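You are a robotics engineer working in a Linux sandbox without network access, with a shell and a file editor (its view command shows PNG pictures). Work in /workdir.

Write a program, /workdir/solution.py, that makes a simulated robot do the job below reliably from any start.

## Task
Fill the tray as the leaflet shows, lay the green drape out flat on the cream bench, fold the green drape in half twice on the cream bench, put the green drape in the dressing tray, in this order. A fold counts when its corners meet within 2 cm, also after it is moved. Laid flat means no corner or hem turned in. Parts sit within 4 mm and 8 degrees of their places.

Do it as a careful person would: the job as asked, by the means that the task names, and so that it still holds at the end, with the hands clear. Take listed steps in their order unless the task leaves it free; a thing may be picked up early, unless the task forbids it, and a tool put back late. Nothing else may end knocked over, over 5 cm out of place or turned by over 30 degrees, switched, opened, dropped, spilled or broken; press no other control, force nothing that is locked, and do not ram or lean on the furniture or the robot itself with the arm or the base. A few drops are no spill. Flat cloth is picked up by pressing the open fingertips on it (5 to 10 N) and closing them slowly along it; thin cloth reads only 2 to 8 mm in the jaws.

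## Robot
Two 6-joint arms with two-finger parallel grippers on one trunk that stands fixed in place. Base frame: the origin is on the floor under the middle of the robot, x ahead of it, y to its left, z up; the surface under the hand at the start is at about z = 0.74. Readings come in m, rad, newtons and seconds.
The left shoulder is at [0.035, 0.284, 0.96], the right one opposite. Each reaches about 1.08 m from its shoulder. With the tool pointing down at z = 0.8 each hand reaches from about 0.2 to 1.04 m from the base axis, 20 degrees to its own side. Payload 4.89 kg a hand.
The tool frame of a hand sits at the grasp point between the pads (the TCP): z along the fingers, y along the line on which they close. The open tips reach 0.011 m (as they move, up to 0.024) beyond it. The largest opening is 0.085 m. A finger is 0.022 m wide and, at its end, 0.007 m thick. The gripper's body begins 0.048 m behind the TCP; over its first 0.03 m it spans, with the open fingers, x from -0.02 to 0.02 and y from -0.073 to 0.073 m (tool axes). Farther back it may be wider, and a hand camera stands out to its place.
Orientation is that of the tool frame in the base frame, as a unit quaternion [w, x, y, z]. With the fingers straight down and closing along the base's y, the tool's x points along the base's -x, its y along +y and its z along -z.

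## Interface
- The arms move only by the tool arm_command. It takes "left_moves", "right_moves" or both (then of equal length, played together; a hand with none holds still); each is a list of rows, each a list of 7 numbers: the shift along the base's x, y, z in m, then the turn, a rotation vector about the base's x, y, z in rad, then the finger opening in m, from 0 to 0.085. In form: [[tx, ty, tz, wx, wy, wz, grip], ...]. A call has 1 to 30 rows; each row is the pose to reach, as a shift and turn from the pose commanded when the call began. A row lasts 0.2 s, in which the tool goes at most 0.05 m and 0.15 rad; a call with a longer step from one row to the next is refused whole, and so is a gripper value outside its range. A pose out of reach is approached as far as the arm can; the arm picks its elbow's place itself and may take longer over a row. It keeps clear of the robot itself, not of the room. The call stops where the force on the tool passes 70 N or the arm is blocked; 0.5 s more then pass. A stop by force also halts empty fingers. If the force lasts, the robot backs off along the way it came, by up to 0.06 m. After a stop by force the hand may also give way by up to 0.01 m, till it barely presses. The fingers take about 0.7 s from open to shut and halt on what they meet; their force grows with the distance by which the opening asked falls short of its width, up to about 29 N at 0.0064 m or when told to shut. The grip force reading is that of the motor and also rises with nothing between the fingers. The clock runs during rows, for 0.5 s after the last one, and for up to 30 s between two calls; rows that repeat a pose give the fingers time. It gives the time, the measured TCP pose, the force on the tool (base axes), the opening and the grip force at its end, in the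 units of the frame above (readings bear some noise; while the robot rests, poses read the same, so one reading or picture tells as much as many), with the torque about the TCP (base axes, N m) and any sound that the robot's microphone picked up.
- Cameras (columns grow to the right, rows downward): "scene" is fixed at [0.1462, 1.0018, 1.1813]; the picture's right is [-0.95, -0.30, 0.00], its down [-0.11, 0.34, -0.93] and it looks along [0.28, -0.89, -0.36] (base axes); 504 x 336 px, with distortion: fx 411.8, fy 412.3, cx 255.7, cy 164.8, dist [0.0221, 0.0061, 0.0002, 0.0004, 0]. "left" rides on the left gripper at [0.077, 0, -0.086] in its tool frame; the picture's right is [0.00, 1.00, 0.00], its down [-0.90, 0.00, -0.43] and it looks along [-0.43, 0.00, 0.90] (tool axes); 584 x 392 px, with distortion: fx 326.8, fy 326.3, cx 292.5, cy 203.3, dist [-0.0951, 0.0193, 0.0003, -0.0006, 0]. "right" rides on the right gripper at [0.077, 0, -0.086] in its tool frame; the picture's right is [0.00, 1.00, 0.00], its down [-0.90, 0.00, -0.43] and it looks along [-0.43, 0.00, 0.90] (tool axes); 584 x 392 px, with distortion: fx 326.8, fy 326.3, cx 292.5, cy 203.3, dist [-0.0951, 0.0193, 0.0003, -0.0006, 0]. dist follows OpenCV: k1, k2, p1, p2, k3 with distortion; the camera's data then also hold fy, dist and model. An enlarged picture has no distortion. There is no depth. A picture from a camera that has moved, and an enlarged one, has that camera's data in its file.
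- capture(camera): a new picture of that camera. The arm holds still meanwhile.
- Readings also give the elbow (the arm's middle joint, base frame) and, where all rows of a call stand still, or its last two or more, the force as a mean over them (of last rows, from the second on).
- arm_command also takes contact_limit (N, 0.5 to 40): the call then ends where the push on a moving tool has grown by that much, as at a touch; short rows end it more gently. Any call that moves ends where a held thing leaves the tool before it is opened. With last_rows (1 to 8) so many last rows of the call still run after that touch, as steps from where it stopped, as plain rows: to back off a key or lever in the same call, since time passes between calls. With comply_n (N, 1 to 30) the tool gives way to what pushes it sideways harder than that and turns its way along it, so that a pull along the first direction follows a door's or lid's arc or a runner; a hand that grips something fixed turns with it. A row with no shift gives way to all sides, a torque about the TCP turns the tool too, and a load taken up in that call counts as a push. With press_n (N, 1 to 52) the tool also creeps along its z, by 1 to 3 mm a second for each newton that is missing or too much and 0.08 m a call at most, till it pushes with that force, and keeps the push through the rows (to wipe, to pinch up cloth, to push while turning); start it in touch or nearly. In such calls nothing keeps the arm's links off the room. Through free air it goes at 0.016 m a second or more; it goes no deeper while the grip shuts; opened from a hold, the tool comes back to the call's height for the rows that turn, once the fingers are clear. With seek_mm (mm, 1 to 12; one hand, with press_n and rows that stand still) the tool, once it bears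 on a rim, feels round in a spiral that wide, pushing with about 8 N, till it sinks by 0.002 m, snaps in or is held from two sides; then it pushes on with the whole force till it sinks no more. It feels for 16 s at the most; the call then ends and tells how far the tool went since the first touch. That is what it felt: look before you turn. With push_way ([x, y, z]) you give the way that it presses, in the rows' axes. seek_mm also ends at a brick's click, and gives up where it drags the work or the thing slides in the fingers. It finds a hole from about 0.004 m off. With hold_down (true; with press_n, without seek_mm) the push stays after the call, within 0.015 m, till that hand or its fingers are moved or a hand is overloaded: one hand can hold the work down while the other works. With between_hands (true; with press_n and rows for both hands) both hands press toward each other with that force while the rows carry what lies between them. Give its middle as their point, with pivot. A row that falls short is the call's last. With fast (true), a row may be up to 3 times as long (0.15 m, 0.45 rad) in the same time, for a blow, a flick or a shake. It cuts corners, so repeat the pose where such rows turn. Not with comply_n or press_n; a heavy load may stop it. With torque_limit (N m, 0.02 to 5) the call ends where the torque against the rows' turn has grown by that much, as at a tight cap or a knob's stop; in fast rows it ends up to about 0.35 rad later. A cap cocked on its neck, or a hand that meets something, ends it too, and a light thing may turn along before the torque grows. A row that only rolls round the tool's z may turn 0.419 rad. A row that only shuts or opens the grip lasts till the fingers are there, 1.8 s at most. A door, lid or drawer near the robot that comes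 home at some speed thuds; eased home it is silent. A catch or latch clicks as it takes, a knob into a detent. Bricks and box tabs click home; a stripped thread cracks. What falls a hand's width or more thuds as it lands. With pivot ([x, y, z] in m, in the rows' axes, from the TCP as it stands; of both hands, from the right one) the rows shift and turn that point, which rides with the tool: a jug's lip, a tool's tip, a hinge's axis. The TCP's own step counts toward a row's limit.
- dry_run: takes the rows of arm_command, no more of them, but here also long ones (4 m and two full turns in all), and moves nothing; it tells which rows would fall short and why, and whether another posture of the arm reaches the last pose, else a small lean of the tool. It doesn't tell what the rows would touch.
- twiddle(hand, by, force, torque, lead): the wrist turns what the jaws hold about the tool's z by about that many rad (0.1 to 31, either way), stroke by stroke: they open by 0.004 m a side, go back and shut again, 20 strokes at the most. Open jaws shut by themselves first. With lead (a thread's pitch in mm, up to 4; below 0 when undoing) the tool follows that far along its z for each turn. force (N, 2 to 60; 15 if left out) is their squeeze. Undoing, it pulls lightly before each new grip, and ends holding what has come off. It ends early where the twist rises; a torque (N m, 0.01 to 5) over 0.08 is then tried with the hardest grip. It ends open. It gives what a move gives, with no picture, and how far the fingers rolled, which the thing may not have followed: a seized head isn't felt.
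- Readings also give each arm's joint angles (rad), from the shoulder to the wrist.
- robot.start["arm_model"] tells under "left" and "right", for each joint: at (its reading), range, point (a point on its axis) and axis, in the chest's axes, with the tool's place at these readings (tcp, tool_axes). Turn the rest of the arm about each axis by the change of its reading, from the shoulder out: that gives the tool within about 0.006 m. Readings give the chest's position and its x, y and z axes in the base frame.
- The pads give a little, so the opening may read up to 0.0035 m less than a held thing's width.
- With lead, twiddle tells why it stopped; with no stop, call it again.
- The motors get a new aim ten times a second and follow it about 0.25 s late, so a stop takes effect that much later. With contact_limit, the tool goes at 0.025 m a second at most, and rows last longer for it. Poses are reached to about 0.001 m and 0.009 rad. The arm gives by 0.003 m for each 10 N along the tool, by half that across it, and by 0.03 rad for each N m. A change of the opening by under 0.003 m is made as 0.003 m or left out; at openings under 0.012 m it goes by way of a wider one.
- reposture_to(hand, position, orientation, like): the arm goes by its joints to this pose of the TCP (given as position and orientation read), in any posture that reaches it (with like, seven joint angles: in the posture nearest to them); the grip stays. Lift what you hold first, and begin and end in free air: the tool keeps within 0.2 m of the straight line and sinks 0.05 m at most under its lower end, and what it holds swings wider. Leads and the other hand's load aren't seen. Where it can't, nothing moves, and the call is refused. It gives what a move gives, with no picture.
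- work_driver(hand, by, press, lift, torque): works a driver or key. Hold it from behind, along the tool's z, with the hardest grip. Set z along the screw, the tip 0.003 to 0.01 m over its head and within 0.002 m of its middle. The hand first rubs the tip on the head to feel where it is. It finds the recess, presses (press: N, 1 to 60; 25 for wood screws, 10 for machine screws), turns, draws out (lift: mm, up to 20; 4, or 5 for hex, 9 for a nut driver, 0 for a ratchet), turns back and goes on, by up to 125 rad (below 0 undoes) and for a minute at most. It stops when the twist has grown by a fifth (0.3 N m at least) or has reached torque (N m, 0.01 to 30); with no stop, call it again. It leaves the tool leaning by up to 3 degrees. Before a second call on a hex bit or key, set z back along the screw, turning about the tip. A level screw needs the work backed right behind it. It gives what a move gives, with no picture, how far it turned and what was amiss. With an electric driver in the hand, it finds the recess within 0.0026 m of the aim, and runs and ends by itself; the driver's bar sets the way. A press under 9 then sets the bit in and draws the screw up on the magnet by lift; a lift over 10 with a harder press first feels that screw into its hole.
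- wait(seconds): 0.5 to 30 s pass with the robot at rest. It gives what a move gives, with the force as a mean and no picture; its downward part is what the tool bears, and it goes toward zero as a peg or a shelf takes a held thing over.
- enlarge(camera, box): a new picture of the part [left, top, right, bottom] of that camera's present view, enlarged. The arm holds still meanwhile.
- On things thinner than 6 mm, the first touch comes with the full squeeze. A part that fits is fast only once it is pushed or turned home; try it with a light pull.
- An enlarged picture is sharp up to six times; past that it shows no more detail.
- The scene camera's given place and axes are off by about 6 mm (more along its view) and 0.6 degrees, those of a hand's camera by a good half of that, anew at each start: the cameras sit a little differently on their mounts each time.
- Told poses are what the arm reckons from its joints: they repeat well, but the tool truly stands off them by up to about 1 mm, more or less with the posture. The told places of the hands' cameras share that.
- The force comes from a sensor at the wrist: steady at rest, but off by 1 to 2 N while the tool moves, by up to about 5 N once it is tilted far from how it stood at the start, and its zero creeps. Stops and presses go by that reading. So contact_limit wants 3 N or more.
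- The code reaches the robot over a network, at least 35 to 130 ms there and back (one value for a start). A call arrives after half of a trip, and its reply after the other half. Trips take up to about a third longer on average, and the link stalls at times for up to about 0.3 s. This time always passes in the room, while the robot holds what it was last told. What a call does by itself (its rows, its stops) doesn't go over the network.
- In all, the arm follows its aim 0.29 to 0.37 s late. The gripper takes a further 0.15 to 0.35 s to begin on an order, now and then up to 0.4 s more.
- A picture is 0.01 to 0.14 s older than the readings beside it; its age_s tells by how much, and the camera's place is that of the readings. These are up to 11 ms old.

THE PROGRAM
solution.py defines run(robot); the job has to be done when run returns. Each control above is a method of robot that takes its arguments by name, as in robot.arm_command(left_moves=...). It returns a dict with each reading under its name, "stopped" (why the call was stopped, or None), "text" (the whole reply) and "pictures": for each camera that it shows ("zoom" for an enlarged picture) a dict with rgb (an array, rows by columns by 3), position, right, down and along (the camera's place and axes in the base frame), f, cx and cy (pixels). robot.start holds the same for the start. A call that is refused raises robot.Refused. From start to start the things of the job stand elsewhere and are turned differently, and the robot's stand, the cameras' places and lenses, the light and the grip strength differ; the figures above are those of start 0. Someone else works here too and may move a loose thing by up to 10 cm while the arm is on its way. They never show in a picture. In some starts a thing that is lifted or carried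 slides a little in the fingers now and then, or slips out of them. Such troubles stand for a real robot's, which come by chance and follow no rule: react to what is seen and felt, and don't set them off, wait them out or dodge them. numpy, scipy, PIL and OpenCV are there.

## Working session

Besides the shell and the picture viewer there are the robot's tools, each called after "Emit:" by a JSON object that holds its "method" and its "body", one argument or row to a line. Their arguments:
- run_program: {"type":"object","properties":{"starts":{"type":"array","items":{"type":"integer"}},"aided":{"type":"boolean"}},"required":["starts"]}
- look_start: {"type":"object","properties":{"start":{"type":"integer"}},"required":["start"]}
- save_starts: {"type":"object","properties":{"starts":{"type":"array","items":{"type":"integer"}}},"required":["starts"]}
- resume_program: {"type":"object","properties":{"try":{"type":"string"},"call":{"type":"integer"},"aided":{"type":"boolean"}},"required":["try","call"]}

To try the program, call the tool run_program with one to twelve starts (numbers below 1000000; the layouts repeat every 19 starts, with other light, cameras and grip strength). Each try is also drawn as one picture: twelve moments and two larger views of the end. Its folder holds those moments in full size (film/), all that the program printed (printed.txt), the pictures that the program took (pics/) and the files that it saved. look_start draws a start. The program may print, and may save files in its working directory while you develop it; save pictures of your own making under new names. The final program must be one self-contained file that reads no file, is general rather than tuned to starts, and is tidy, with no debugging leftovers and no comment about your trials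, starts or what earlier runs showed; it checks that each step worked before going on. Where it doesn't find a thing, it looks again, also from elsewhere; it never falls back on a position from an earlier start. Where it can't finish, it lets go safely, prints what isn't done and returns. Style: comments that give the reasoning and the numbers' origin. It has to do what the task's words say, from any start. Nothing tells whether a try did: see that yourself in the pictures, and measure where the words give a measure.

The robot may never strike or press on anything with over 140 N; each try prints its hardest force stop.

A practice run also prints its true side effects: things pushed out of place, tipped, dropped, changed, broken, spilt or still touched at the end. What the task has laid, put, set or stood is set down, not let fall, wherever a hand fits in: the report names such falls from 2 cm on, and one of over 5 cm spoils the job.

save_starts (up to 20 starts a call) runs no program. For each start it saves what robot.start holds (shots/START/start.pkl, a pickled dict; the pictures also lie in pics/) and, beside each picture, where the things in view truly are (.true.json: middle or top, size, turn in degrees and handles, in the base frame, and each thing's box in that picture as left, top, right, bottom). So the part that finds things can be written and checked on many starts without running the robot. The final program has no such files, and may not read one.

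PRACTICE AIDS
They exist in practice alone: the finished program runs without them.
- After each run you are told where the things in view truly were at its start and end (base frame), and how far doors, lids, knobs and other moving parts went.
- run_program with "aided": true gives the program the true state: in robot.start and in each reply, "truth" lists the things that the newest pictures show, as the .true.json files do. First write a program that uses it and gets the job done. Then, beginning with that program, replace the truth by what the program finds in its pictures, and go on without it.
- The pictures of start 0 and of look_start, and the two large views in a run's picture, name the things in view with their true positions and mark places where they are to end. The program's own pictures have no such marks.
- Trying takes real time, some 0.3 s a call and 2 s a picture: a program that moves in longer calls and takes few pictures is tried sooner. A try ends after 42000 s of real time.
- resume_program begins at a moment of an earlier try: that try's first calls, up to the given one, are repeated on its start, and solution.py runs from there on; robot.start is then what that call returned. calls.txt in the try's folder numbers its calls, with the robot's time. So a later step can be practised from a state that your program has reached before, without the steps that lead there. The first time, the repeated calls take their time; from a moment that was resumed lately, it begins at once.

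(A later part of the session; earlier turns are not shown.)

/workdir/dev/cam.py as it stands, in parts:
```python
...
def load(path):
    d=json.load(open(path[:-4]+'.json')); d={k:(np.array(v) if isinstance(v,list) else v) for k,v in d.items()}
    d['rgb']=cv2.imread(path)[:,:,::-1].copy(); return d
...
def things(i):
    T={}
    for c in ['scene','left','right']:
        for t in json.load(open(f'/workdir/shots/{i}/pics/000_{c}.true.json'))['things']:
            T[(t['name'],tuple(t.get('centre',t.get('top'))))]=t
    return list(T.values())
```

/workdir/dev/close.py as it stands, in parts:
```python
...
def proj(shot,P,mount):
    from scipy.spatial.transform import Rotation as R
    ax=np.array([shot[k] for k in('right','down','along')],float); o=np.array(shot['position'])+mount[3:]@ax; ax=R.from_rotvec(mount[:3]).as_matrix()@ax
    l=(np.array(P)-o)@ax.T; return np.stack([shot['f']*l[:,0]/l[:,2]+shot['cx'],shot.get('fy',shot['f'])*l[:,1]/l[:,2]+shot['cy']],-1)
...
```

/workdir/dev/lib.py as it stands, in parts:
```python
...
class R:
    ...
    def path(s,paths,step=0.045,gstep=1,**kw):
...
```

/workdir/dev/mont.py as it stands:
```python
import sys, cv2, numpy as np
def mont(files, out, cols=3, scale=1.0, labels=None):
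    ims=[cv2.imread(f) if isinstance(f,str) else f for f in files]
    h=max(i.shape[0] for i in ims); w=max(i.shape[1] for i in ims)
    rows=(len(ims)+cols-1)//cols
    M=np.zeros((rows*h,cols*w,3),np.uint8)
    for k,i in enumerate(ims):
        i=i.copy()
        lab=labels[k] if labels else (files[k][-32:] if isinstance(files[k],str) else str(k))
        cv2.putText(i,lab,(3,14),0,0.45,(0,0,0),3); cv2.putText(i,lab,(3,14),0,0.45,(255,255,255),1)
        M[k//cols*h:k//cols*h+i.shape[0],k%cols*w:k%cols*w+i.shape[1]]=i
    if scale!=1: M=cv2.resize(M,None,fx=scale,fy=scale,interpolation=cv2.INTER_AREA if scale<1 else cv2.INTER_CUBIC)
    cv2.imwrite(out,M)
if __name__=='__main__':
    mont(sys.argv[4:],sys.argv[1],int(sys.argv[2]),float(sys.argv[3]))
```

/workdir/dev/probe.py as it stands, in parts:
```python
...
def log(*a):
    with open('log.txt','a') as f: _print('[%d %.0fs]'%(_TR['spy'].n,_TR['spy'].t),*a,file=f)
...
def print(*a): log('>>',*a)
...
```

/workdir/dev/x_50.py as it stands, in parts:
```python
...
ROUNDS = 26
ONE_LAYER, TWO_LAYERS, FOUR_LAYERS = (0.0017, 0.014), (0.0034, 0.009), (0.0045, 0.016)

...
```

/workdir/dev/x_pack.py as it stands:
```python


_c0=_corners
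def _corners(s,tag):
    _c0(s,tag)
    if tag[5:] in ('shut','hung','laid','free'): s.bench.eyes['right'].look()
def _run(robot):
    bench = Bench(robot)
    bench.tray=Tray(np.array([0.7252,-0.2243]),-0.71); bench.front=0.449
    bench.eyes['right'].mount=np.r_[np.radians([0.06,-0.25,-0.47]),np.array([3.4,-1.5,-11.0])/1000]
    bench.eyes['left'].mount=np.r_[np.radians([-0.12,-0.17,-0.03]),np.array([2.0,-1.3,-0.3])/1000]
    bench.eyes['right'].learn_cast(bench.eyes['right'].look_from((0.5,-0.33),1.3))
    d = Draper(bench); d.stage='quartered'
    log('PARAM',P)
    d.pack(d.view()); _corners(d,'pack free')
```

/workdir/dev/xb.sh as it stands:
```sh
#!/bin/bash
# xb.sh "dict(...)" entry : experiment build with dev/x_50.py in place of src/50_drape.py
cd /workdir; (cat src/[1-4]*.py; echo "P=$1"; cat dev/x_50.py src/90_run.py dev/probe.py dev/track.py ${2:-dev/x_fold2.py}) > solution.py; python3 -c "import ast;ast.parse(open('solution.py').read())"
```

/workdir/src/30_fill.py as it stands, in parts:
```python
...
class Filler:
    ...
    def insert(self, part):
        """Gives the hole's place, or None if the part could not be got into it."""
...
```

Emit:
{"method": "resume_program", "body": {
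  "try": "048_start89",
  "call": 317,
  "aided": true
}}

```text
start 89: the program ran to its end; ended at 634 s after 23 calls; force stops 0; side effects: none; picture: runs/049_start89/film.png
truly, at the start (base frame, m): steel gallipot middle [0.59, 0.136, 0.76], turned -71.0 degrees; steel gallipot middle [0.524, -0.213, 0.76], turned -111.0 degrees; small iodine vial middle [0.541, -0.072, 0.779], turned 180.0 degrees; small spirit vial middle [0.606, -0.468, 0.779], turned 3.0 degrees; capped suture tube middle [0.52, -0.414, 0.778], turned 144.0 degrees; green drape middle [0.741, 0.296, 0.759], its own corners [[0.703, 0.31, 0.741], [0.649, 0.202, 0.741], [0.809, 0.31, 0.741], [0.792, 0.441, 0.741]], 25% lying open; cream bench top [0.823, 0.021, 0.74], turned -90.0 degrees; dressing tray top [0.723, -0.164, 0.744], turned -90.0 degrees; dressing tray middle [0.723, -0.224, 0.751], turned -90.0 degrees
truly, at the end (base frame, m): steel gallipot middle [0.714, -0.336, 0.764], turned -74.0 degrees; steel gallipot middle [0.634, -0.336, 0.764], turned -110.0 degrees; small iodine vial middle [0.805, -0.329, 0.783], turned 180.0 degrees; small spirit vial middle [0.805, -0.389, 0.783], turned -58.0 degrees; capped suture tube middle [0.676, -0.396, 0.782], turned 144.0 degrees; green drape middle [0.593, 0.141, 0.743], its own corners [[0.495, 0.049, 0.743], [0.497, 0.048, 0.747], [0.506, 0.045, 0.741], [0.495, 0.054, 0.741]], 26% lying open; cream bench top [0.823, 0.021, 0.74], turned -90.0 degrees; dressing tray top [0.723, -0.164, 0.744], turned -90.0 degrees; leaflet middle [0.995, -0.088, 0.873], turned -89.0 degrees; dressing tray middle [0.723, -0.224, 0.751], turned -90.0 degrees
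CRASH Snag('the pinch did not take the cloth')
```

```bash
cd /workdir; python3 dev/tk.py '049*'; grep TRACK runs/049*/log.txt | cut -c1-170; ls runs/049*/pics | grep png
```

```text
== 049_start89
  [2 586s] PARAM {'pf': 14, 'lift': 0.006, 'noclose': 1}
  pack down [51.2,52.0] (-1,1) (0,6) (10,-2) D 12
  pack shut [7.2,4.4] (-2,2) (-1,7) (10,-2) D 14
  pack laid [52.8,52.4] (-2,0) (-1,5) (10,-3) D 13
  raise Snag('the pinch did not take the cloth')
  <run_path>.Snag: the pinch did not take the cloth
  [23 634s] END t 633.5 real 1000
[14 602s] TRACK pack down [[0.501, 0.051, 0.743], [0.502, 0.05, 0.745], [0.512, 0.048, 0.741], [0.502, 0.056, 0.741]] [51.2, 52.0] [[0.6988, 0.2026, 0.7388], [0.6922, 0.0
[17 607s] TRACK pack shut [[0.505, 0.047, 0.743], [0.507, 0.045, 0.746], [0.517, 0.043, 0.741], [0.506, 0.052, 0.741]] [7.2, 4.4] [[0.6771, 0.2023, 0.747], [0.67, 0.0683,
[20 631s] TRACK pack laid [[0.495, 0.049, 0.743], [0.497, 0.049, 0.747], [0.507, 0.046, 0.741], [0.496, 0.054, 0.741]] [52.8, 52.4] [[0.6766, 0.2037, 0.736], [0.6696, 0.0
365_left.png
367_right.png
371_left.png
374_left.png
375_right.png
380_left.png
383_left.png
384_right.png
387_left.png
388_right.png
```

```bash
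cd /workdir; python3 dev/mont.py out/a.png 2 1 runs/049_start89/pics/{383_left,384_right,387_left,388_right}.png; grep press runs/049*/log.txt
```

```text
[18 607s]    press [[('l', 15.9, 21.7, 51.6), ('r', 15.8, 22.5, 52.0)], [('l', 14.6, 21.8, 51.2), ('r', 14.1, 22.7, 52.0)], [('l', 14.5, 29.9, 7.2), ('r', 13.7, 28.7, 4.4)]]
```

View /workdir/out/a.png

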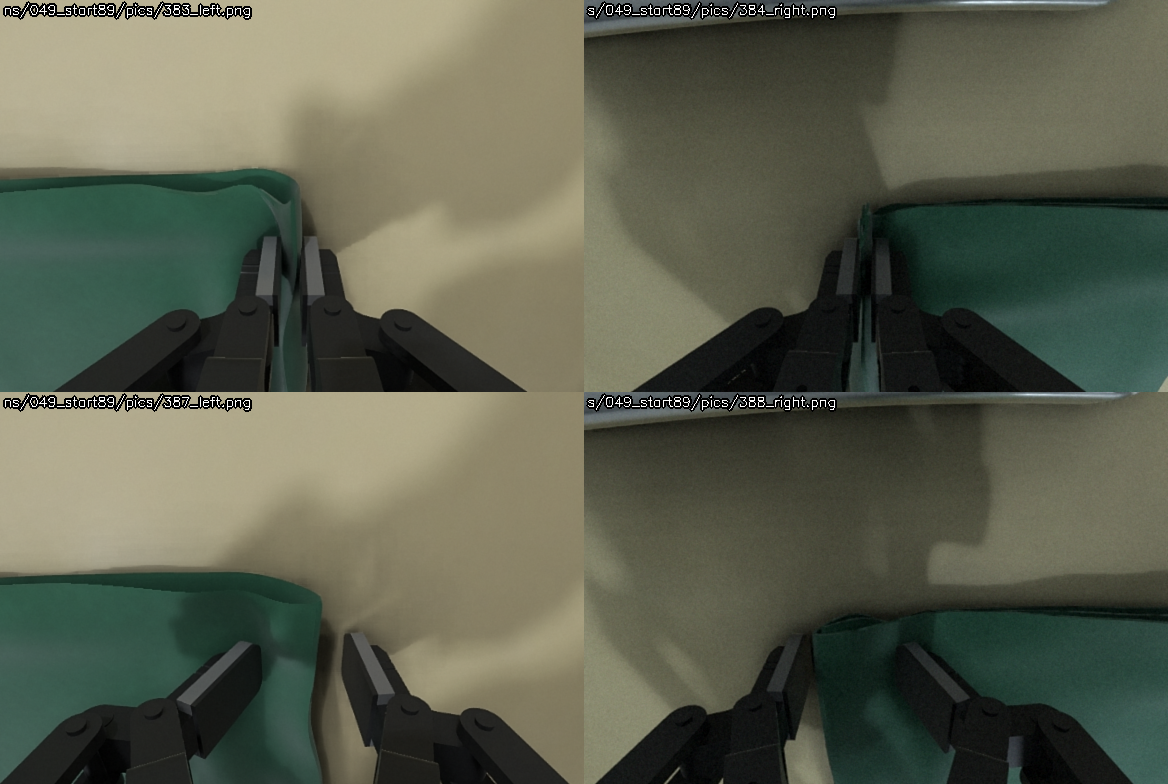

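```bash
cd /workdir; sed -i 's/(0.0045, 0.016)/(0.0036, 0.016)/' dev/x_50.py; dev/xb.sh "dict(pf=14,lift=.006,noclose=1)" dev/x_pack.py
```

```text
(no output)
```

Emit:
{"method": "resume_program", "body": {
  "try": "048_start89",
  "call": 317,
  "aided": true
}}

```text
start 89: the program ran to its end; ended at 624 s after 28 calls; force stops 0; side effects: none; picture: runs/050_start89/film.png
truly, at the start (base frame, m): steel gallipot middle [0.59, 0.136, 0.76], turned -71.0 degrees; steel gallipot middle [0.524, -0.213, 0.76], turned -111.0 degrees; small iodine vial middle [0.541, -0.072, 0.779], turned 180.0 degrees; small spirit vial middle [0.606, -0.468, 0.779], turned 3.0 degrees; capped suture tube middle [0.52, -0.414, 0.778], turned 144.0 degrees; green drape middle [0.741, 0.296, 0.759], its own corners [[0.703, 0.31, 0.741], [0.649, 0.202, 0.741], [0.809, 0.31, 0.741], [0.792, 0.441, 0.741]], 25% lying open; cream bench top [0.823, 0.021, 0.74], turned -90.0 degrees; dressing tray top [0.723, -0.164, 0.744], turned -90.0 degrees; dressing tray middle [0.723, -0.224, 0.751], turned -90.0 degrees
truly, at the end (base frame, m): steel gallipot middle [0.714, -0.336, 0.764], turned -74.0 degrees; steel gallipot middle [0.634, -0.336, 0.764], turned -110.0 degrees; small iodine vial middle [0.805, -0.329, 0.783], turned 180.0 degrees; small spirit vial middle [0.805, -0.389, 0.783], turned -58.0 degrees; capped suture tube middle [0.676, -0.396, 0.782], turned 144.0 degrees; green drape middle [0.724, -0.163, 0.747], its own corners [[0.628, -0.256, 0.748], [0.633, -0.258, 0.751], [0.631, -0.255, 0.745], [0.628, -0.255, 0.746]], 26% lying open; cream bench top [0.823, 0.021, 0.74], turned -90.0 degrees; dressing tray top [0.723, -0.164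, 0.744], turned -90.0 degrees; dressing tray middle [0.723, -0.224, 0.751], turned -90.0 degrees; leaflet middle [0.995, -0.088, 0.873], turned -89.0 degrees
```

```bash
cd /workdir; python3 dev/tk.py '050*'; grep TRACK runs/050*/log.txt | cut -c1-170; ls runs/050*/pics | grep png
```

```text
== 050_start89
  [2 586s] PARAM {'pf': 14, 'lift': 0.006, 'noclose': 1}
  pack down [51.2,52.0] (-1,1) (0,6) (10,-2) D 12
  pack shut [6.8,7.2] (-2,2) (-1,7) (10,-2) D 14
  pack hung [4.4,5.2] (z,y) (-9,5) (-13,5) (-12,7) drop 168
  pack laid [4.4,5.6] (-4,2) (-4,3) (-2,3) D 7
  pack free [60.4,60.4] (-5,2) (-5,3) (-2,3) D 7
  [28 624s] END t 623.8 real 440
[14 602s] TRACK pack down [[0.501, 0.051, 0.743], [0.502, 0.05, 0.745], [0.512, 0.048, 0.741], [0.502, 0.056, 0.741]] [51.2, 52.0] [[0.6989, 0.2028, 0.7387], [0.6927, 0.0
[17 612s] TRACK pack shut [[0.504, 0.048, 0.742], [0.506, 0.046, 0.746], [0.516, 0.044, 0.741], [0.505, 0.053, 0.741]] [6.8, 7.2] [[0.6761, 0.2025, 0.7457], [0.6713, 0.06
[20 616s] TRACK pack hung [[0.566, -0.253, 0.79], [0.561, -0.258, 0.799], [0.576, -0.251, 0.787], [0.568, -0.253, 0.786]] [4.4, 5.2] [[0.5693, -0.0957, 0.9691], [0.5688, 
[23 620s] TRACK pack laid [[0.629, -0.256, 0.748], [0.633, -0.258, 0.751], [0.631, -0.255, 0.745], [0.629, -0.255, 0.746]] [4.4, 5.6] [[0.7959, -0.0965, 0.758], [0.7959, 
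[27 624s] TRACK pack free [[0.628, -0.256, 0.748], [0.633, -0.258, 0.751], [0.631, -0.255, 0.745], [0.628, -0.255, 0.746]] [60.4, 60.4] [[0.7959, -0.0965, 0.828], [0.7959
366_left.png
368_right.png
372_left.png
374_left.png
375_right.png
380_left.png
383_left.png
384_right.png
387_left.png
388_right.png
390_left.png
391_right.png
394_left.png
395_right.png
```

```bash
cd /workdir; cat dev/rounds.py | head -40; python3 dev/rounds.py '032*' | cut -c1-420; grep -h "halved" runs/032*/log.txt | grep VIEW | cut -c1-140
```

```text
# rounds.py glob [from]: compact per-round summary
import sys,glob,re
frm=int(sys.argv[2]) if len(sys.argv)>2 else 0
for d in sorted([d for p in sys.argv[1].split(',') for d in glob.glob(f'/workdir/runs/{p}')],key=lambda d:int(d.split('start')[1])):
    out=d.split('start')[1]+':'
    for l in open(d+'/log.txt'):
        m=re.search(r"VIEW (\d+) (\w+) area ([\d.]+) sides (\[.*?\]) flaw (\d+(?: shear [-\d.]+)?)(?:.*dist', (\[.*?\]))?",l)
        if m:
            n,st,a,sd,fl,ds=m.groups(); a=float(a)
            if int(n)<max(frm,2): continue
            if st in('halved','quartered','packed') or a>.93:
                ds=eval(ds) if ds else []
                out+=f"\n   {n} {st[:4]} {a:.2f} {sd.replace(' ','')} f{fl.replace(' shear ',' s')} d{str(ds[:2] if st=='halved' else ds[-1:] if st!='open' else ds[:4]).replace(' ','')}"
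            else: out+=f" | {n}{st[0]} {a:.2f}"
        elif re.search(r'\] pinch',l): out+=' p'+','.join(re.findall(r"': \(([\d.-]+)",l))
        elif '>>' in l: out+=' >'+l.split('>>')[1].strip().replace('Trying again: ','')[:34]
        elif 'SHORT' in l: out+=' SHORT'
        elif 'Error' in l: out+=' '+l.strip()[:80]
        elif 'END' in l: out+=' '+l.split('] ')[1].strip()
    print(out)
84: | 2h 0.25 p2.5 | 3k 0.39 p9.2,2.0 | 4o 0.80 p2.7,2.0 | 5o 0.88 p2.5,2.7
   6 open 0.98 [387,374,389,389] f6 s1.7 d[383,391,391,397] p3.5,2.7
   7 halv 0.50 [194,389,195,394] f12 s2.0 d[5,7] p3.5,6.0
   8 quar 0.30 [260,213,225,237] f61 s21.7 d[149] p3.2 | 9k 0.44 p2.5,3.5 | 10o 0.48 p2.5,2.7 | 11o 0.90 p2.7,2.5
   12 open 0.94 [392,361,375,388] f20 s-4.6 d[370,377,390,394] p5.3,4.5
   13 open 0.98 [387,377,392,388] f7 s7.1 d[388,388,391,392] p3.2,3.5
   14 open 0.98 [389,373,389,393] f6 s1.3 d[383,389,391,394] p2.7,2.7
   15 halv 0.49 [195,385,191,391] f7 s-0.4 d[5,5] p6.5,4.7
   16 quar 0.25 [199,192,196,198] f5 s4.7 d[24] p6.7,6.0
   17 pack 0.26 [203,190,197,208] f14 s3.6 d[24] END t 873.6 real 4760
87: | 2h 0.24 p2.4 | 3k 0.53 p0.0,0.0 >the pinch did not take the cloth | 4k 0.53 p2.1,0.0 >the pinch did not take the cloth | 5k 0.53 p0.7,1.0 >the pinch did not take the cloth | 6k 0.53 p1.8,2.1 >the load slipped out of the finger | 7k 0.34 p3.8,6.6 | 8o 0.61 p0.0,2.8 >the pinch did not take the cloth | 9o 0.61 p0.0,2.8 >the pinch did not take the cloth | 10o 0.62 p0.0,2.8 >the pinch did not take the cloth | 11o 0.
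   19 open 0.97 [388,371,388,392] f8 s-9.8 d[380,386,389,391] p3.8,2.8
   20 open 0.98 [388,377,391,387] f9 s10.7 d[387,389,391,395] p2.4,2.4
   21 open 0.98 [390,376,389,390] f7 s-6.8 d[382,389,390,395] p2.8,2.8
   22 halv 0.50 [196,382,191,393] f7 s-3.1 d[5,5] p4.6,5.9
   23 quar 0.27 [202,192,195,223] f26 s9.9 d[50] p3.5 | 24k 0.38 p4.9,7.3 | 25o 0.51 p2.4,2.8 | 26o 0.70 p2.8,2.8 | 27o 0.89 p2.8,2.8 END t 1364.3 real 7974
89: | 2h 0.25 p9.2 | 3k 0.49 p1.6,6.8 >the pinch did not take the cloth | 4k 0.48 p3.2,5.2 | 5o 0.43 p2.7,2.4 | 6o 0.82 p3.2,2.7 | 7o 0.87 p6.8,2.4
   8 open 0.97 [386,366,393,390] f10 s7.1 d[374,387,390,396] p2.4,2.4
   9 open 0.97 [389,372,388,390] f7 s-1.8 d[381,391,392,393] p2.4,2.7
   10 halv 0.49 [193,382,191,393] f8 s-0.8 d[5,5] p4.0,7.2
   11 quar 0.25 [196,194,196,193] f6 s2.1 d[6] p7.6,8.4
   12 pack 0.26 [199,194,200,204] f9 s-1.9 d[20] END t 613.1 real 3245
91: | 2h 0.24 p2.0 | 3k 0.44 p3.5,1.6 >the pinch did not take the cloth | 4k 0.44 p3.9,2.7 | 5o 0.62 p2.3,9.4 | 6o 0.80 p0.0,3.9 >the pinch did not take the cloth | 7o 0.79 p2.7,3.9 | 8o 0.81 p3.9,2.3
   9 open 0.98 [390,373,391,391] f9 s1.2 d[380,387,392,394] p2.3,2.3
   10 halv 0.50 [197,386,194,397] f8 s-0.9 d[6,9] p3.9,3.5
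   11 quar 0.26 [197,192,199,201] f8 s7.8 d[23] p9.4,7.4
   12 pack 0.26 [205,196,197,205] f5 s2.6 d[14] END t 603.8 real 3168
95: | 2h 0.22 p2.3 | 3k 0.45 p9.5,1.5 >the pinch did not take the cloth | 4k 0.45 p2.7,1.9 | 5o 0.67 p3.0,3.4 | 6o 0.81 p2.3,3.0 | 7o 0.87 p3.0,3.4
   8 open 0.97 [387,374,391,388] f8 s7.5 d[385,387,389,391] p4.2,3.0 | 9o 0.92 p0.0,3.0 >the pinch did not take the cloth | 10o 0.90 p7.2,4.2 | 11o 0.84 p2.3,0.0 >the pinch did not take the cloth | 12o 0.84 p2.7,2.7 | 13o 0.91 p4.2,3.0
   14 open 0.98 [388,375,390,390] f11 s10.7 d[381,387,389,389] p2.7,3.4
   15 open 0.97 [391,370,387,391] f8 s-3.9 d[370,384,391,395] p2.3,2.3
   16 halv 0.49 [195,383,191,391] f8 s-1.6 d[7,7] p4.2,7.6
   17 quar 0.25 [198,190,193,199] f6 s5.3 d[19] p8.7,7.6
   18 pack 0.26 [200,188,198,208] f12 s6.2 d[14] END t 886.2 real 4933
96: | 2h 0.28 p2.4 | 3k 0.50 p1.9,1.6 >the pinch did not take the cloth | 4k 0.50 p2.4,1.6 >the pinch did not take the cloth | 5k 0.49 p1.6,0.0 >the pinch did not take the cloth | 6k 0.50 p1.9,0.3 >the pinch did not take the cloth | 7k 0.49 p2.7 | 8k 0.35 p2.4,3.5 | 9o 0.57 p2.7,1.9 | 10o 0.80 p1.6,2.7 >the pinch did not take the cloth | 11o 0.79 p0.0,2.7 >the pinch did not take the cloth | 12o 0.80 p1.9,2.7 | 13o 0.
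   19 open 0.95 [385,365,381,390] f12 s-1.3 d[372,384,385,389] p2.4,2.7
   20 open 0.96 [382,370,388,385] f12 s8.4 d[380,383,386,388] p6.7,3.5
   21 open 0.95 [386,365,383,390] f8 s-6.3 d[363,381,390,391] p1.9,2.4
   22 open 0.94 [376,365,385,386] f11 s5.8 d[363,378,388,396] p2.4,1.9
   23 open 0.94 [384,363,377,388] f10 s-1.6 d[370,380,390,390] p2.7,2.7
   24 open 0.96 [384,373,385,385] f8 s2.5 d[381,385,387,388] p2.4,2.4
   25 halv 0.48 [191,381,191,387] f10 s-0.4 d[2,17] p4.1,3.2 >the pinch did not take the cloth
   26 halv 0.46 [193,352,190,375] f16 s-6.2 d[3,17] p2.4 | 27k 0.43 p10.5,1.9 END t 1301.4 real 7286
97: >the load slipped out of the finger >the second gallipot is not where i >the second gallipot is not where i >gave up second gallipot | 2h 0.23 p1.9 | 3k 0.49 p1.9,3.2 | 4o 0.48 p4.0,3.2 | 5o 0.64 p2.9 | 6k 0.42 p2.4,3.2 | 7o 0.27 p8.4,3.6 | 8o 0.23 p3.6 | 9k 0.21 p3.2,1.6 >the pinch did not take the cloth | 10k 0.20 p3.6,4.0 | 11o 0.23 p3.2,3.6 | 12o 0.27 p4.0,11.5 | 13o 0.35 p3.2,3.6 | 14o 0.37 p3.6 | 15k 0.30 p
   26 open 0.97 [387,368,388,395] f12 s-0.3 d[376,389,390,396] p3.6,2.9
   27 open 0.94 [386,361,390,373] f16 s8.7 d[381,382,388,396] p2.9,2.9 END t 1406.7 real 8781
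100: | 2h 0.23 p2.3 | 3k 0.45 p1.7,3.3 >the load slipped out of the finger | 4k 0.25 p2.3,8.3 | 5o 0.28 p2.6 | 6k 0.46 p2.3,6.3 | 7o 0.38 p4.3,2.6 | 8o 0.26 p4.0 | 9k 0.35 p5.0,4.3 | 10o 0.44 p2.6,4.0 | 11o 0.46 p2.3 | 12k 0.40 p2.3,5.9 | 13o 0.57 p3.3 | 14k 0.39 p2.6,5.0 | 15o 0.29 p4.0,2.3 | 16o 0.32 p2.0 | 17k 0.30 p2.3,4.0 | 18o 0.30 p3.3 | 19k 0.27 p4.0,8.9 | 20o 0.80 p2.0,3.3 >the load slipped out of the finger
   27 open 0.96 [391,368,379,392] f10 s-0.4 d[383,386,390,395] p2.6,2.6 END t 1503.6 real 9184
101: | 2h 0.23 p2.5 | 3k 0.55 p1.9,2.5 | 4o 0.61 p2.8,2.8 | 5o 0.82 p2.8,2.8
   6 open 0.96 [392,368,379,389] f16 s-3.0 d[372,374,390,390] p2.8,2.8
   7 open 0.98 [389,376,391,386] f8 s4.5 d[389,390,390,393] p2.8,2.8
   8 halv 0.49 [193,382,193,391] f8 s0.4 d[5,17] p4.7,5.9
   9 quar 0.25 [196,195,197,195] f4 s3.4 d[14] p8.4,7.7
   10 pack 0.26 [201,197,197,198] f4 s0.1 d[7] END t 538.8 real 2822
102: | 2h 0.25 p3.1 | 3k 0.46 p2.9,2.9 >the load slipped out of the finger | 4k 0.33 p3.9,2.9 | 5o 0.59 p1.6,3.6 >the pinch did not take the cloth | 6o 0.58 p2.1,3.9 | 7o 0.93 p2.3,6.0
   8 open 0.98 [387,371,395,391] f10 s8.1 d[370,391,392,396] p7.3,3.6
   9 open 0.98 [386,375,394,392] f9 s1.3 d[382,387,390,395] p2.9,2.9
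   10 halv 0.49 [193,383,192,392] f8 s-2.3 d[3,4] p3.1,2.3 >the pinch did not take the cloth
   11 halv 0.49 [195,383,192,376] f3 s-1.0 d[4,6] p8.8,3.9
   12 quar 0.25 [196,194,200,198] f5 s6.0 d[15] p8.1,12.0
   13 pack 0.27 [203,202,201,201] f8 s0.4 d[13] END t 675.0 real 3416
[234 452s] VIEW 8 halved area 0.49 sides [193, 382, 193, 391] flaw 8 shear 0.4 ('open', 0.51, 'dist', [5, 17, 390, 391, 398, 399])
[283 538s] VIEW 10 halved area 0.49 sides [193, 383, 192, 392] flaw 8 shear -2.3 ('open', 0.51, 'dist', [3, 4, 392, 395, 396, 399])
[304 589s] VIEW 11 halved area 0.49 sides [195, 383, 192, 376] flaw 3 shear -1.0 ('open', 0.49, 'dist', [4, 6, 374, 378, 378, 382])
[211 409s] VIEW 7 halved area 0.50 sides [194, 389, 195, 394] flaw 12 shear 2.0 ('open', 0.51, 'dist', [5, 7, 390, 394, 395, 399])
[382 791s] VIEW 15 halved area 0.49 sides [195, 385, 191, 391] flaw 7 shear -0.4 ('open', 0.51, 'dist', [5, 5, 394, 394, 395, 395])
[561 1104s] VIEW 22 halved area 0.50 sides [196, 382, 191, 393] flaw 7 shear -3.1 ('open', 0.51, 'dist', [5, 5, 393, 396, 397, 400])
[282 532s] VIEW 10 halved area 0.49 sides [193, 382, 191, 393] flaw 8 shear -0.8 ('open', 0.5, 'dist', [5, 5, 391, 393, 396, 398])
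[264 516s] VIEW 10 halved area 0.50 sides [197, 386, 194, 397] flaw 8 shear -0.9 ('open', 0.5, 'dist', [6, 9, 393, 393, 398, 398])
[410 800s] VIEW 16 halved area 0.49 sides [195, 383, 191, 391] flaw 8 shear -1.6 ('open', 0.51, 'dist', [7, 7, 388, 393, 393, 398])
[589 1166s] VIEW 25 halved area 0.48 sides [191, 381, 191, 387] flaw 10 shear -0.4 ('open', 0.51, 'dist', [2, 17, 387, 387, 395, 395])
[610 1209s] VIEW 26 halved area 0.46 sides [193, 352, 190, 375] flaw 16 shear -6.2 ('open', 0.48, 'dist', [3, 17, 372, 373, 380, 381])
```

```bash
cd /workdir; python3 dev/rounds.py '032_start97,032_start100' | sed 's/>the pinch did not take the cloth/MISS/g; s/>the load slipped out of the finger/SLIP/g'; python3 dev/mont.py out/a.png 7 0.7 $(ls runs/032_start97/top*.png | sed -n 2,22p) $(ls runs/032_start100/top*.png | sed -n 2,22p)
```

```text
97: SLIP >the second gallipot is not where i >the second gallipot is not where i >gave up second gallipot | 2h 0.23 p1.9 | 3k 0.49 p1.9,3.2 | 4o 0.48 p4.0,3.2 | 5o 0.64 p2.9 | 6k 0.42 p2.4,3.2 | 7o 0.27 p8.4,3.6 | 8o 0.23 p3.6 | 9k 0.21 p3.2,1.6 MISS | 10k 0.20 p3.6,4.0 | 11o 0.23 p3.2,3.6 | 12o 0.27 p4.0,11.5 | 13o 0.35 p3.2,3.6 | 14o 0.37 p3.6 | 15k 0.30 p4.3,6.5 | 16o 0.31 p1.6 MISS | 17h 0.32 p3.6 | 18k 0.20 p4.3,3.6 | 19o 0.30 p3.2 | 20k 0.47 p0.0,5.6 MISS | 21k 0.46 p1.9,4.3 | 22o 0.45 p2.4,0.0 MISS | 23o 0.46 p2.9,0.0 MISS | 24o 0.46 p2.4,1.9 | 25o 0.85 p4.0,6.5
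   26 open 0.97 [387,368,388,395] f12 s-0.3 d[376,389,390,396] p3.6,2.9
   27 open 0.94 [386,361,390,373] f16 s8.7 d[381,382,388,396] p2.9,2.9 END t 1406.7 real 8781
100: | 2h 0.23 p2.3 | 3k 0.45 p1.7,3.3 SLIP | 4k 0.25 p2.3,8.3 | 5o 0.28 p2.6 | 6k 0.46 p2.3,6.3 | 7o 0.38 p4.3,2.6 | 8o 0.26 p4.0 | 9k 0.35 p5.0,4.3 | 10o 0.44 p2.6,4.0 | 11o 0.46 p2.3 | 12k 0.40 p2.3,5.9 | 13o 0.57 p3.3 | 14k 0.39 p2.6,5.0 | 15o 0.29 p4.0,2.3 | 16o 0.32 p2.0 | 17k 0.30 p2.3,4.0 | 18o 0.30 p3.3 | 19k 0.27 p4.0,8.9 | 20o 0.80 p2.0,3.3 SLIP | 21k 0.45 p2.6,6.9 | 22o 0.57 p2.0 | 23k 0.56 p0.0,2.6 MISS | 24k 0.56 p3.3,3.3 | 25o 0.59 p2.3,3.3 | 26o 0.92 p2.6,2.3
   27 open 0.96 [391,368,379,392] f10 s-0.4 d[383,386,390,395] p2.6,2.6 END t 1503.6 real 9184
```

View /workdir/out/a.png

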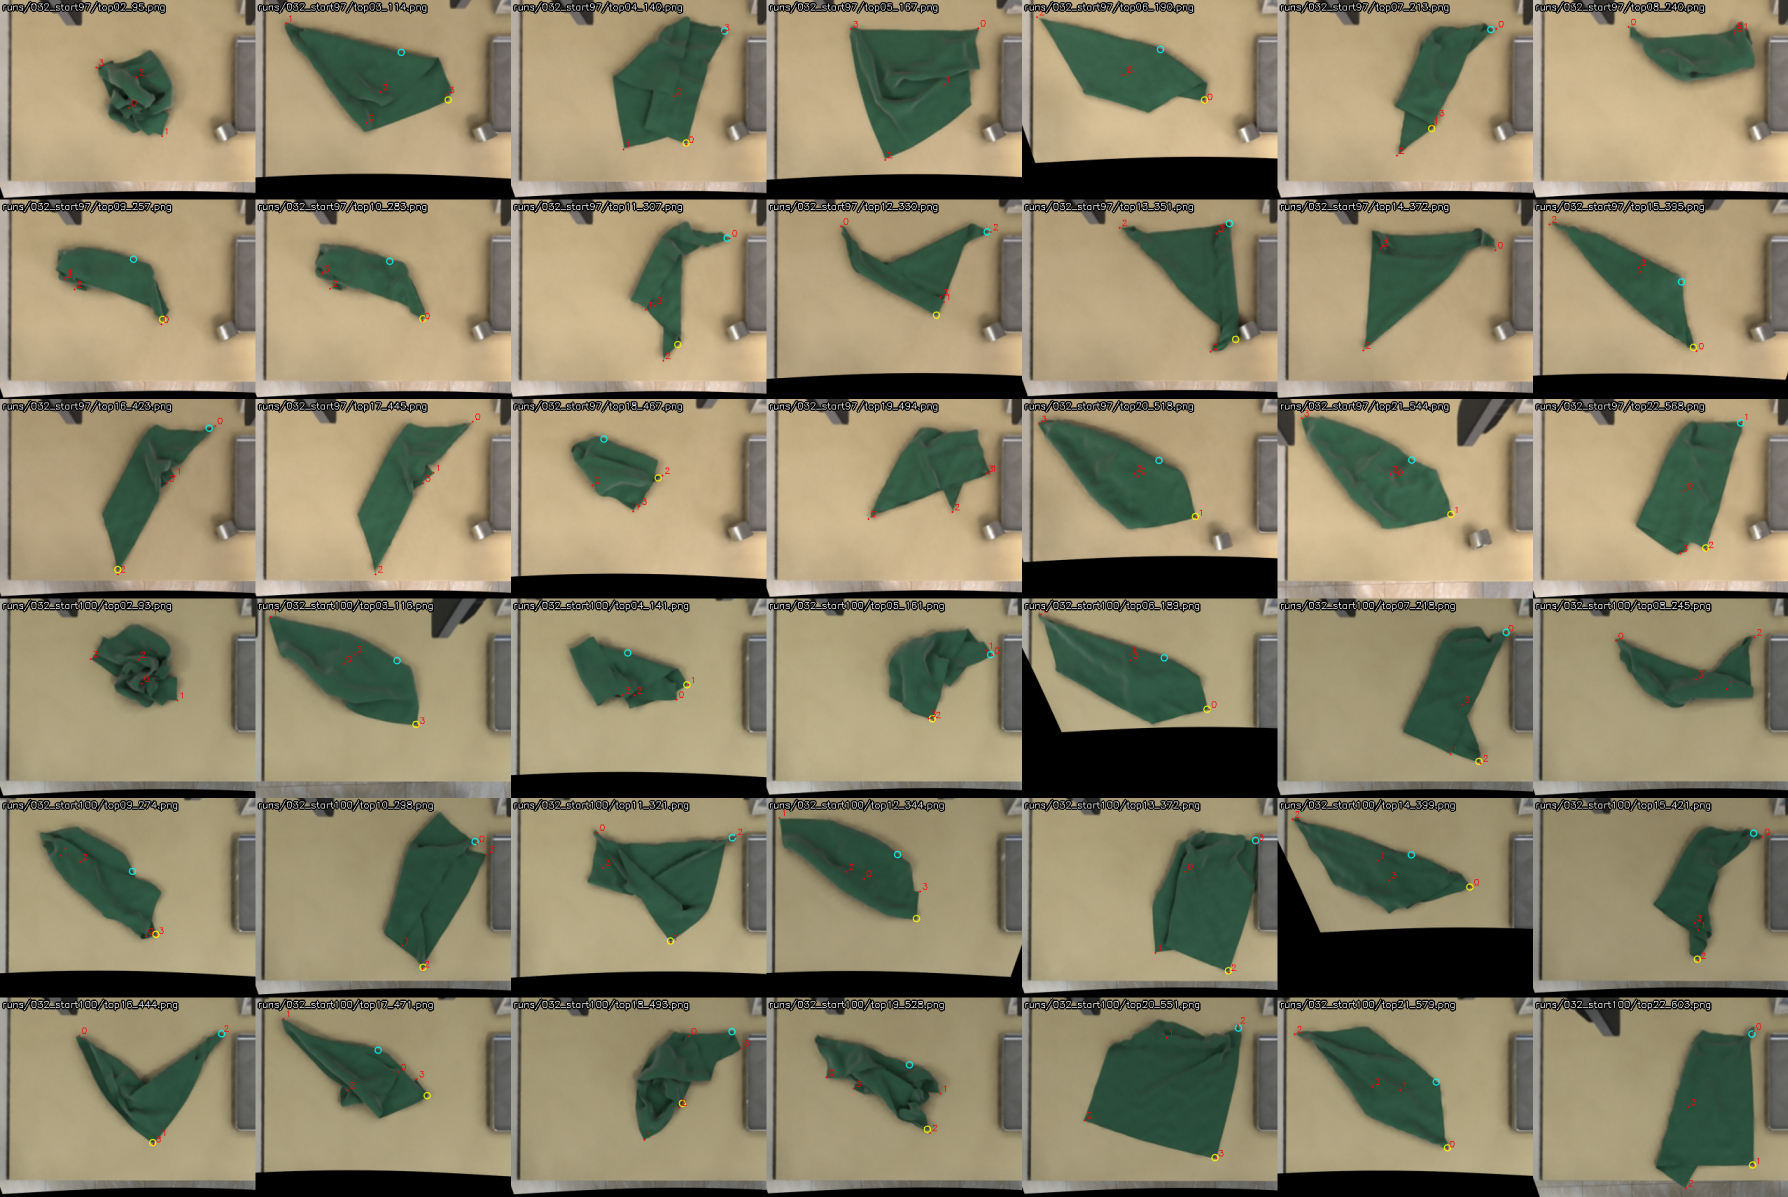

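```bash
cd /workdir; cat dev/cam.py | head -50; ls shots/3 shots/3/pics; python3 -c "
import json;d=json.load(open('shots/3/pics/000_right.true.json'));print(json.dumps(d)[:1500])"
```

```text
import numpy as np, cv2, json, pickle
def load(path):
    d=json.load(open(path[:-4]+'.json')); d={k:(np.array(v) if isinstance(v,list) else v) for k,v in d.items()}
    d['rgb']=cv2.imread(path)[:,:,::-1].copy(); return d
def KD(p): return np.array([[p['f'],0,p['cx']],[0,p.get('fy',p['f']),p['cy']],[0,0,1.]]), np.array(p.get('dist',np.zeros(5)),float)
def AX(p): return np.array([p['right'],p['down'],p['along']],float)
def proj(p,X):
    K,D=KD(p); X=np.asarray(X,float); c=(X-p['position'])@AX(p).T
    x=c[...,0]/c[...,2]; y=c[...,1]/c[...,2]; r2=x*x+y*y; s=1+D[0]*r2+D[1]*r2*r2+D[4]*r2**3
    xd=x*s+2*D[2]*x*y+D[3]*(r2+2*x*x); yd=y*s+D[2]*(r2+2*y*y)+2*D[3]*x*y
    return np.stack([K[0,0]*xd+K[0,2],K[1,1]*yd+K[1,2]],-1)
def back(p,uv,z):
    K,D=KD(p); n=cv2.undistortPoints(np.asarray(uv,float).reshape(-1,1,2),K,D).reshape(-1,2)
    d=np.c_[n,np.ones(len(n))]@AX(p); return p['position']+d*((z-p['position'][2])/d[:,2])[:,None]
def ortho(p,x0,x1,y0,y1,z,res):
    xs=np.arange(x1,x0,-res); ys=np.arange(y1,y0,-res)
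    X=np.stack([*np.meshgrid(xs,ys,indexing='ij'),np.full((len(xs),len(ys)),z)],-1)
    uv=proj(p,X).astype(np.float32); return cv2.remap(p['rgb'],uv[...,0],uv[...,1],cv2.INTER_LINEAR)
def things(i):
    T={}
    for c in ['scene','left','right']:
        for t in json.load(open(f'/workdir/shots/{i}/pics/000_{c}.true.json'))['things']:
            T[(t['name'],tuple(t.get('centre',t.get('top'))))]=t
    return list(T.values())
shots/3:
pics
start.pkl

shots/3/pics:
000_left.json
000_left.png
000_left.true.json
000_right.json
000_right.png
000_right.true.json
000_scene.json
000_scene.png
000_scene.true.json
{"time_s": 0.0, "things": [{"name": "steel gallipot", "centre": [0.468, -0.236, 0.76], "size": [0.051, 0.05, 0.04], "yaw": 76.0, "tilt": 0, "foot_top_z": [0.74, 0.78], "box": [304, -14, 355, 16]}, {"name": "steel gallipot", "centre": [0.518, 0.091, 0.76], "size": [0.051, 0.05, 0.04], "yaw": -18.0, "tilt": 0, "foot_top_z": [0.74, 0.78], "box": [564, 26, 601, 74]}, {"name": "small iodine vial", "centre": [0.459, -0.097, 0.779], "size": [0.032, 0.032, 0.078], "yaw": -156.0, "tilt": 0, "foot_top_z": [0.74, 0.818], "box": [435, -11, 479, 4]}, {"name": "small spirit vial", "centre": [0.445, -0.309, 0.779], "size": [0.032, 0.032, 0.078], "yaw": -91.0, "tilt": 0, "foot_top_z": [0.74, 0.818]}, {"name": "capped suture tube", "centre": [0.445, -0.388, 0.778], "size": [0.026, 0.026, 0.077], "yaw": 128.0, "tilt": 0, "foot_top_z": [0.74, 0.817]}, {"name": "green drape", "centre": [0.756, 0.19, 0.758], "corners": [[0.82, 0.098, 0.743], [0.828, 0.334, 0.749], [0.682, 0.236, 0.762], [0.669, 0.096, 0.741]], "top_z": 0.808, "own_corners": [[0.719, 0.195, 0.741], [0.669, 0.096, 0.741], [0.821, 0.205, 0.744], [0.828, 0.334, 0.749]], "lies_open": 0.24, "box": [521, 155, 604, 284]}, {"name":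 "cream bench", "top": [0.773, -0.029, 0.74], "size": [1.18, 0.73], "yaw": -90.0}, {"name": "dressing tray", "top": [0.673, -0.214, 0.744], "size": [0.266, 0.256], "yaw": -90.0}, {"name": "dressing tray", "centre": [0.673, -0.274, 0.751], "size": [0.4, 0.27, 0.022], "yaw": -90.0, "tilt": 0, "foot_top_z": [0.74, 
```

```bash
cd /workdir; cat > dev/leaf.py <<'E'
import sys,glob,numpy as np,cv2,re
sys.path.insert(0,'dev'); import cam; from mont import mont
ims=[];labs=[]
for L in range(19):
    T=cam.things(L); tray=[t for t in T if t['name']=='dressing tray' and 'centre' in t][0]['centre']
    runs=[d for d in sorted(glob.glob('runs/0[23][0-9]_start*')) if int(d.split('start')[1])%19==L and d[5:8] in('029','030','031','032')]
    best=None
    u,v=np.meshgrid(np.linspace(.27,-.27,360),np.linspace(.19,-.19,250))
    X=np.array([tray[0]+.272,tray[1]+.136,.873])+u[...,None]*[0,1,0]+v[...,None]*np.array([.64,0,.77])
    for d in runs[-1:]:
        for f in sorted(glob.glob(d+'/pics/*_right.png'))[:8]:
            p=cam.load(f); uv=cam.proj(p,X).astype(np.float32); ok=((uv>0)&(uv<[584,392])).all(-1).mean()
            if best is None or ok>best[0]+.02: best=(ok,cv2.remap(p['rgb'],uv[...,0],uv[...,1],cv2.INTER_CUBIC)[:,:,::-1])
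    if best: ims.append(best[1].copy()); labs.append(str(L))
mont(ims,'out/a.png',5,1,labs)
E
python3 dev/leaf.py
```

```text
Traceback (most recent call last):
  File "/workdir/dev/leaf.py", line 5, in <module>
    T=cam.things(L); tray=[t for t in T if t['name']=='dressing tray' and 'centre' in t][0]['centre']
                          ~~~~~~~~~~~~~~~~~~~~~~~~~~~~~~~~~~~~~~~~~~~~~~~~~~~~~~~~~~~~~~^^^
IndexError: list index out of range
```

View /workdir/out/a.png

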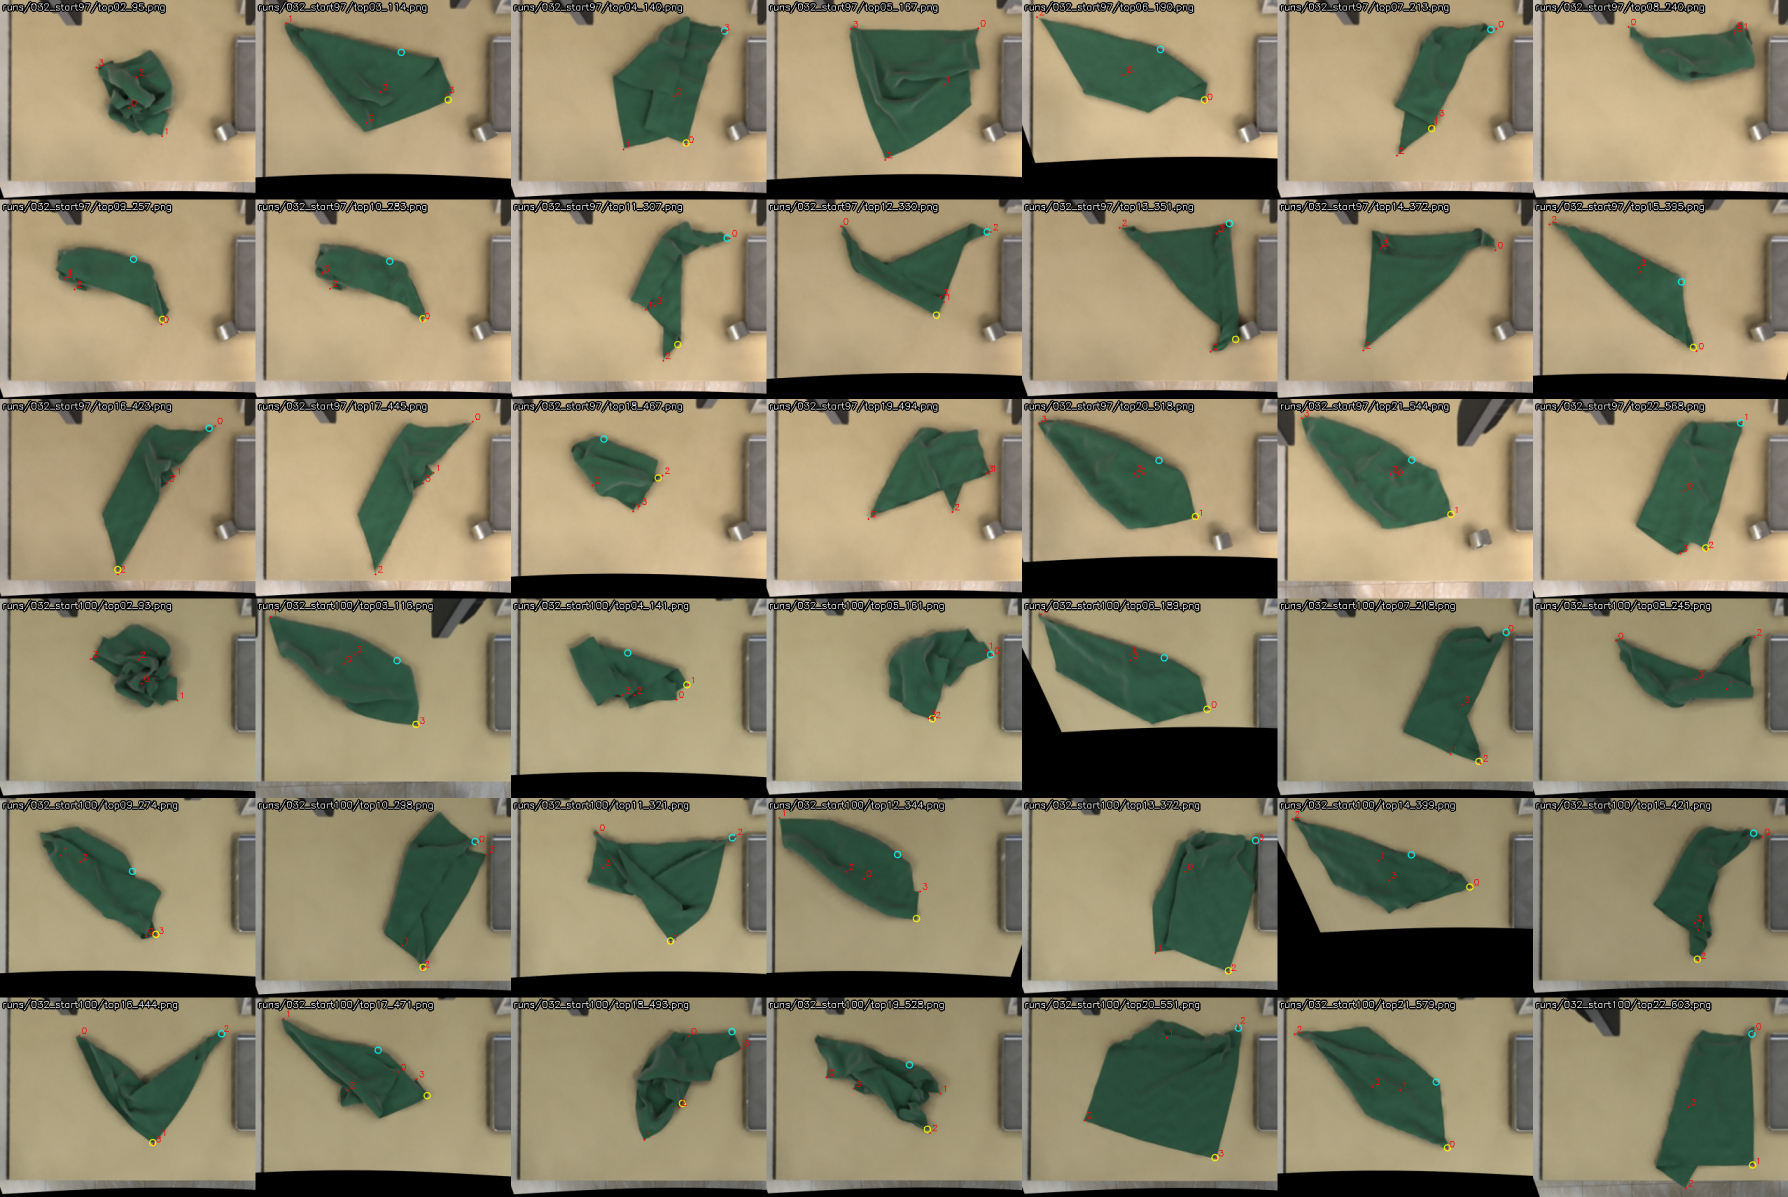

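```bash
cd /workdir; python3 - <<'E'
s=open('dev/leaf.py').read()
s=s.replace("    T=cam.things(L); tray=[t for t in T if t['name']=='dressing tray' and 'centre' in t][0]['centre']\n","")
s=s.replace("    best=None\n","    best=None\n    if not runs: print('none',L); continue\n    tray=[float(v) for v in re.search(r'tray \\[(.*?)\\]',open(runs[-1]+'/log.txt').read())[1].split()]\n")
open('dev/leaf.py','w').write(s)
E
python3 dev/leaf.py && echo ok
```

```text
none 14
none 16
none 17
none 18
ok
```

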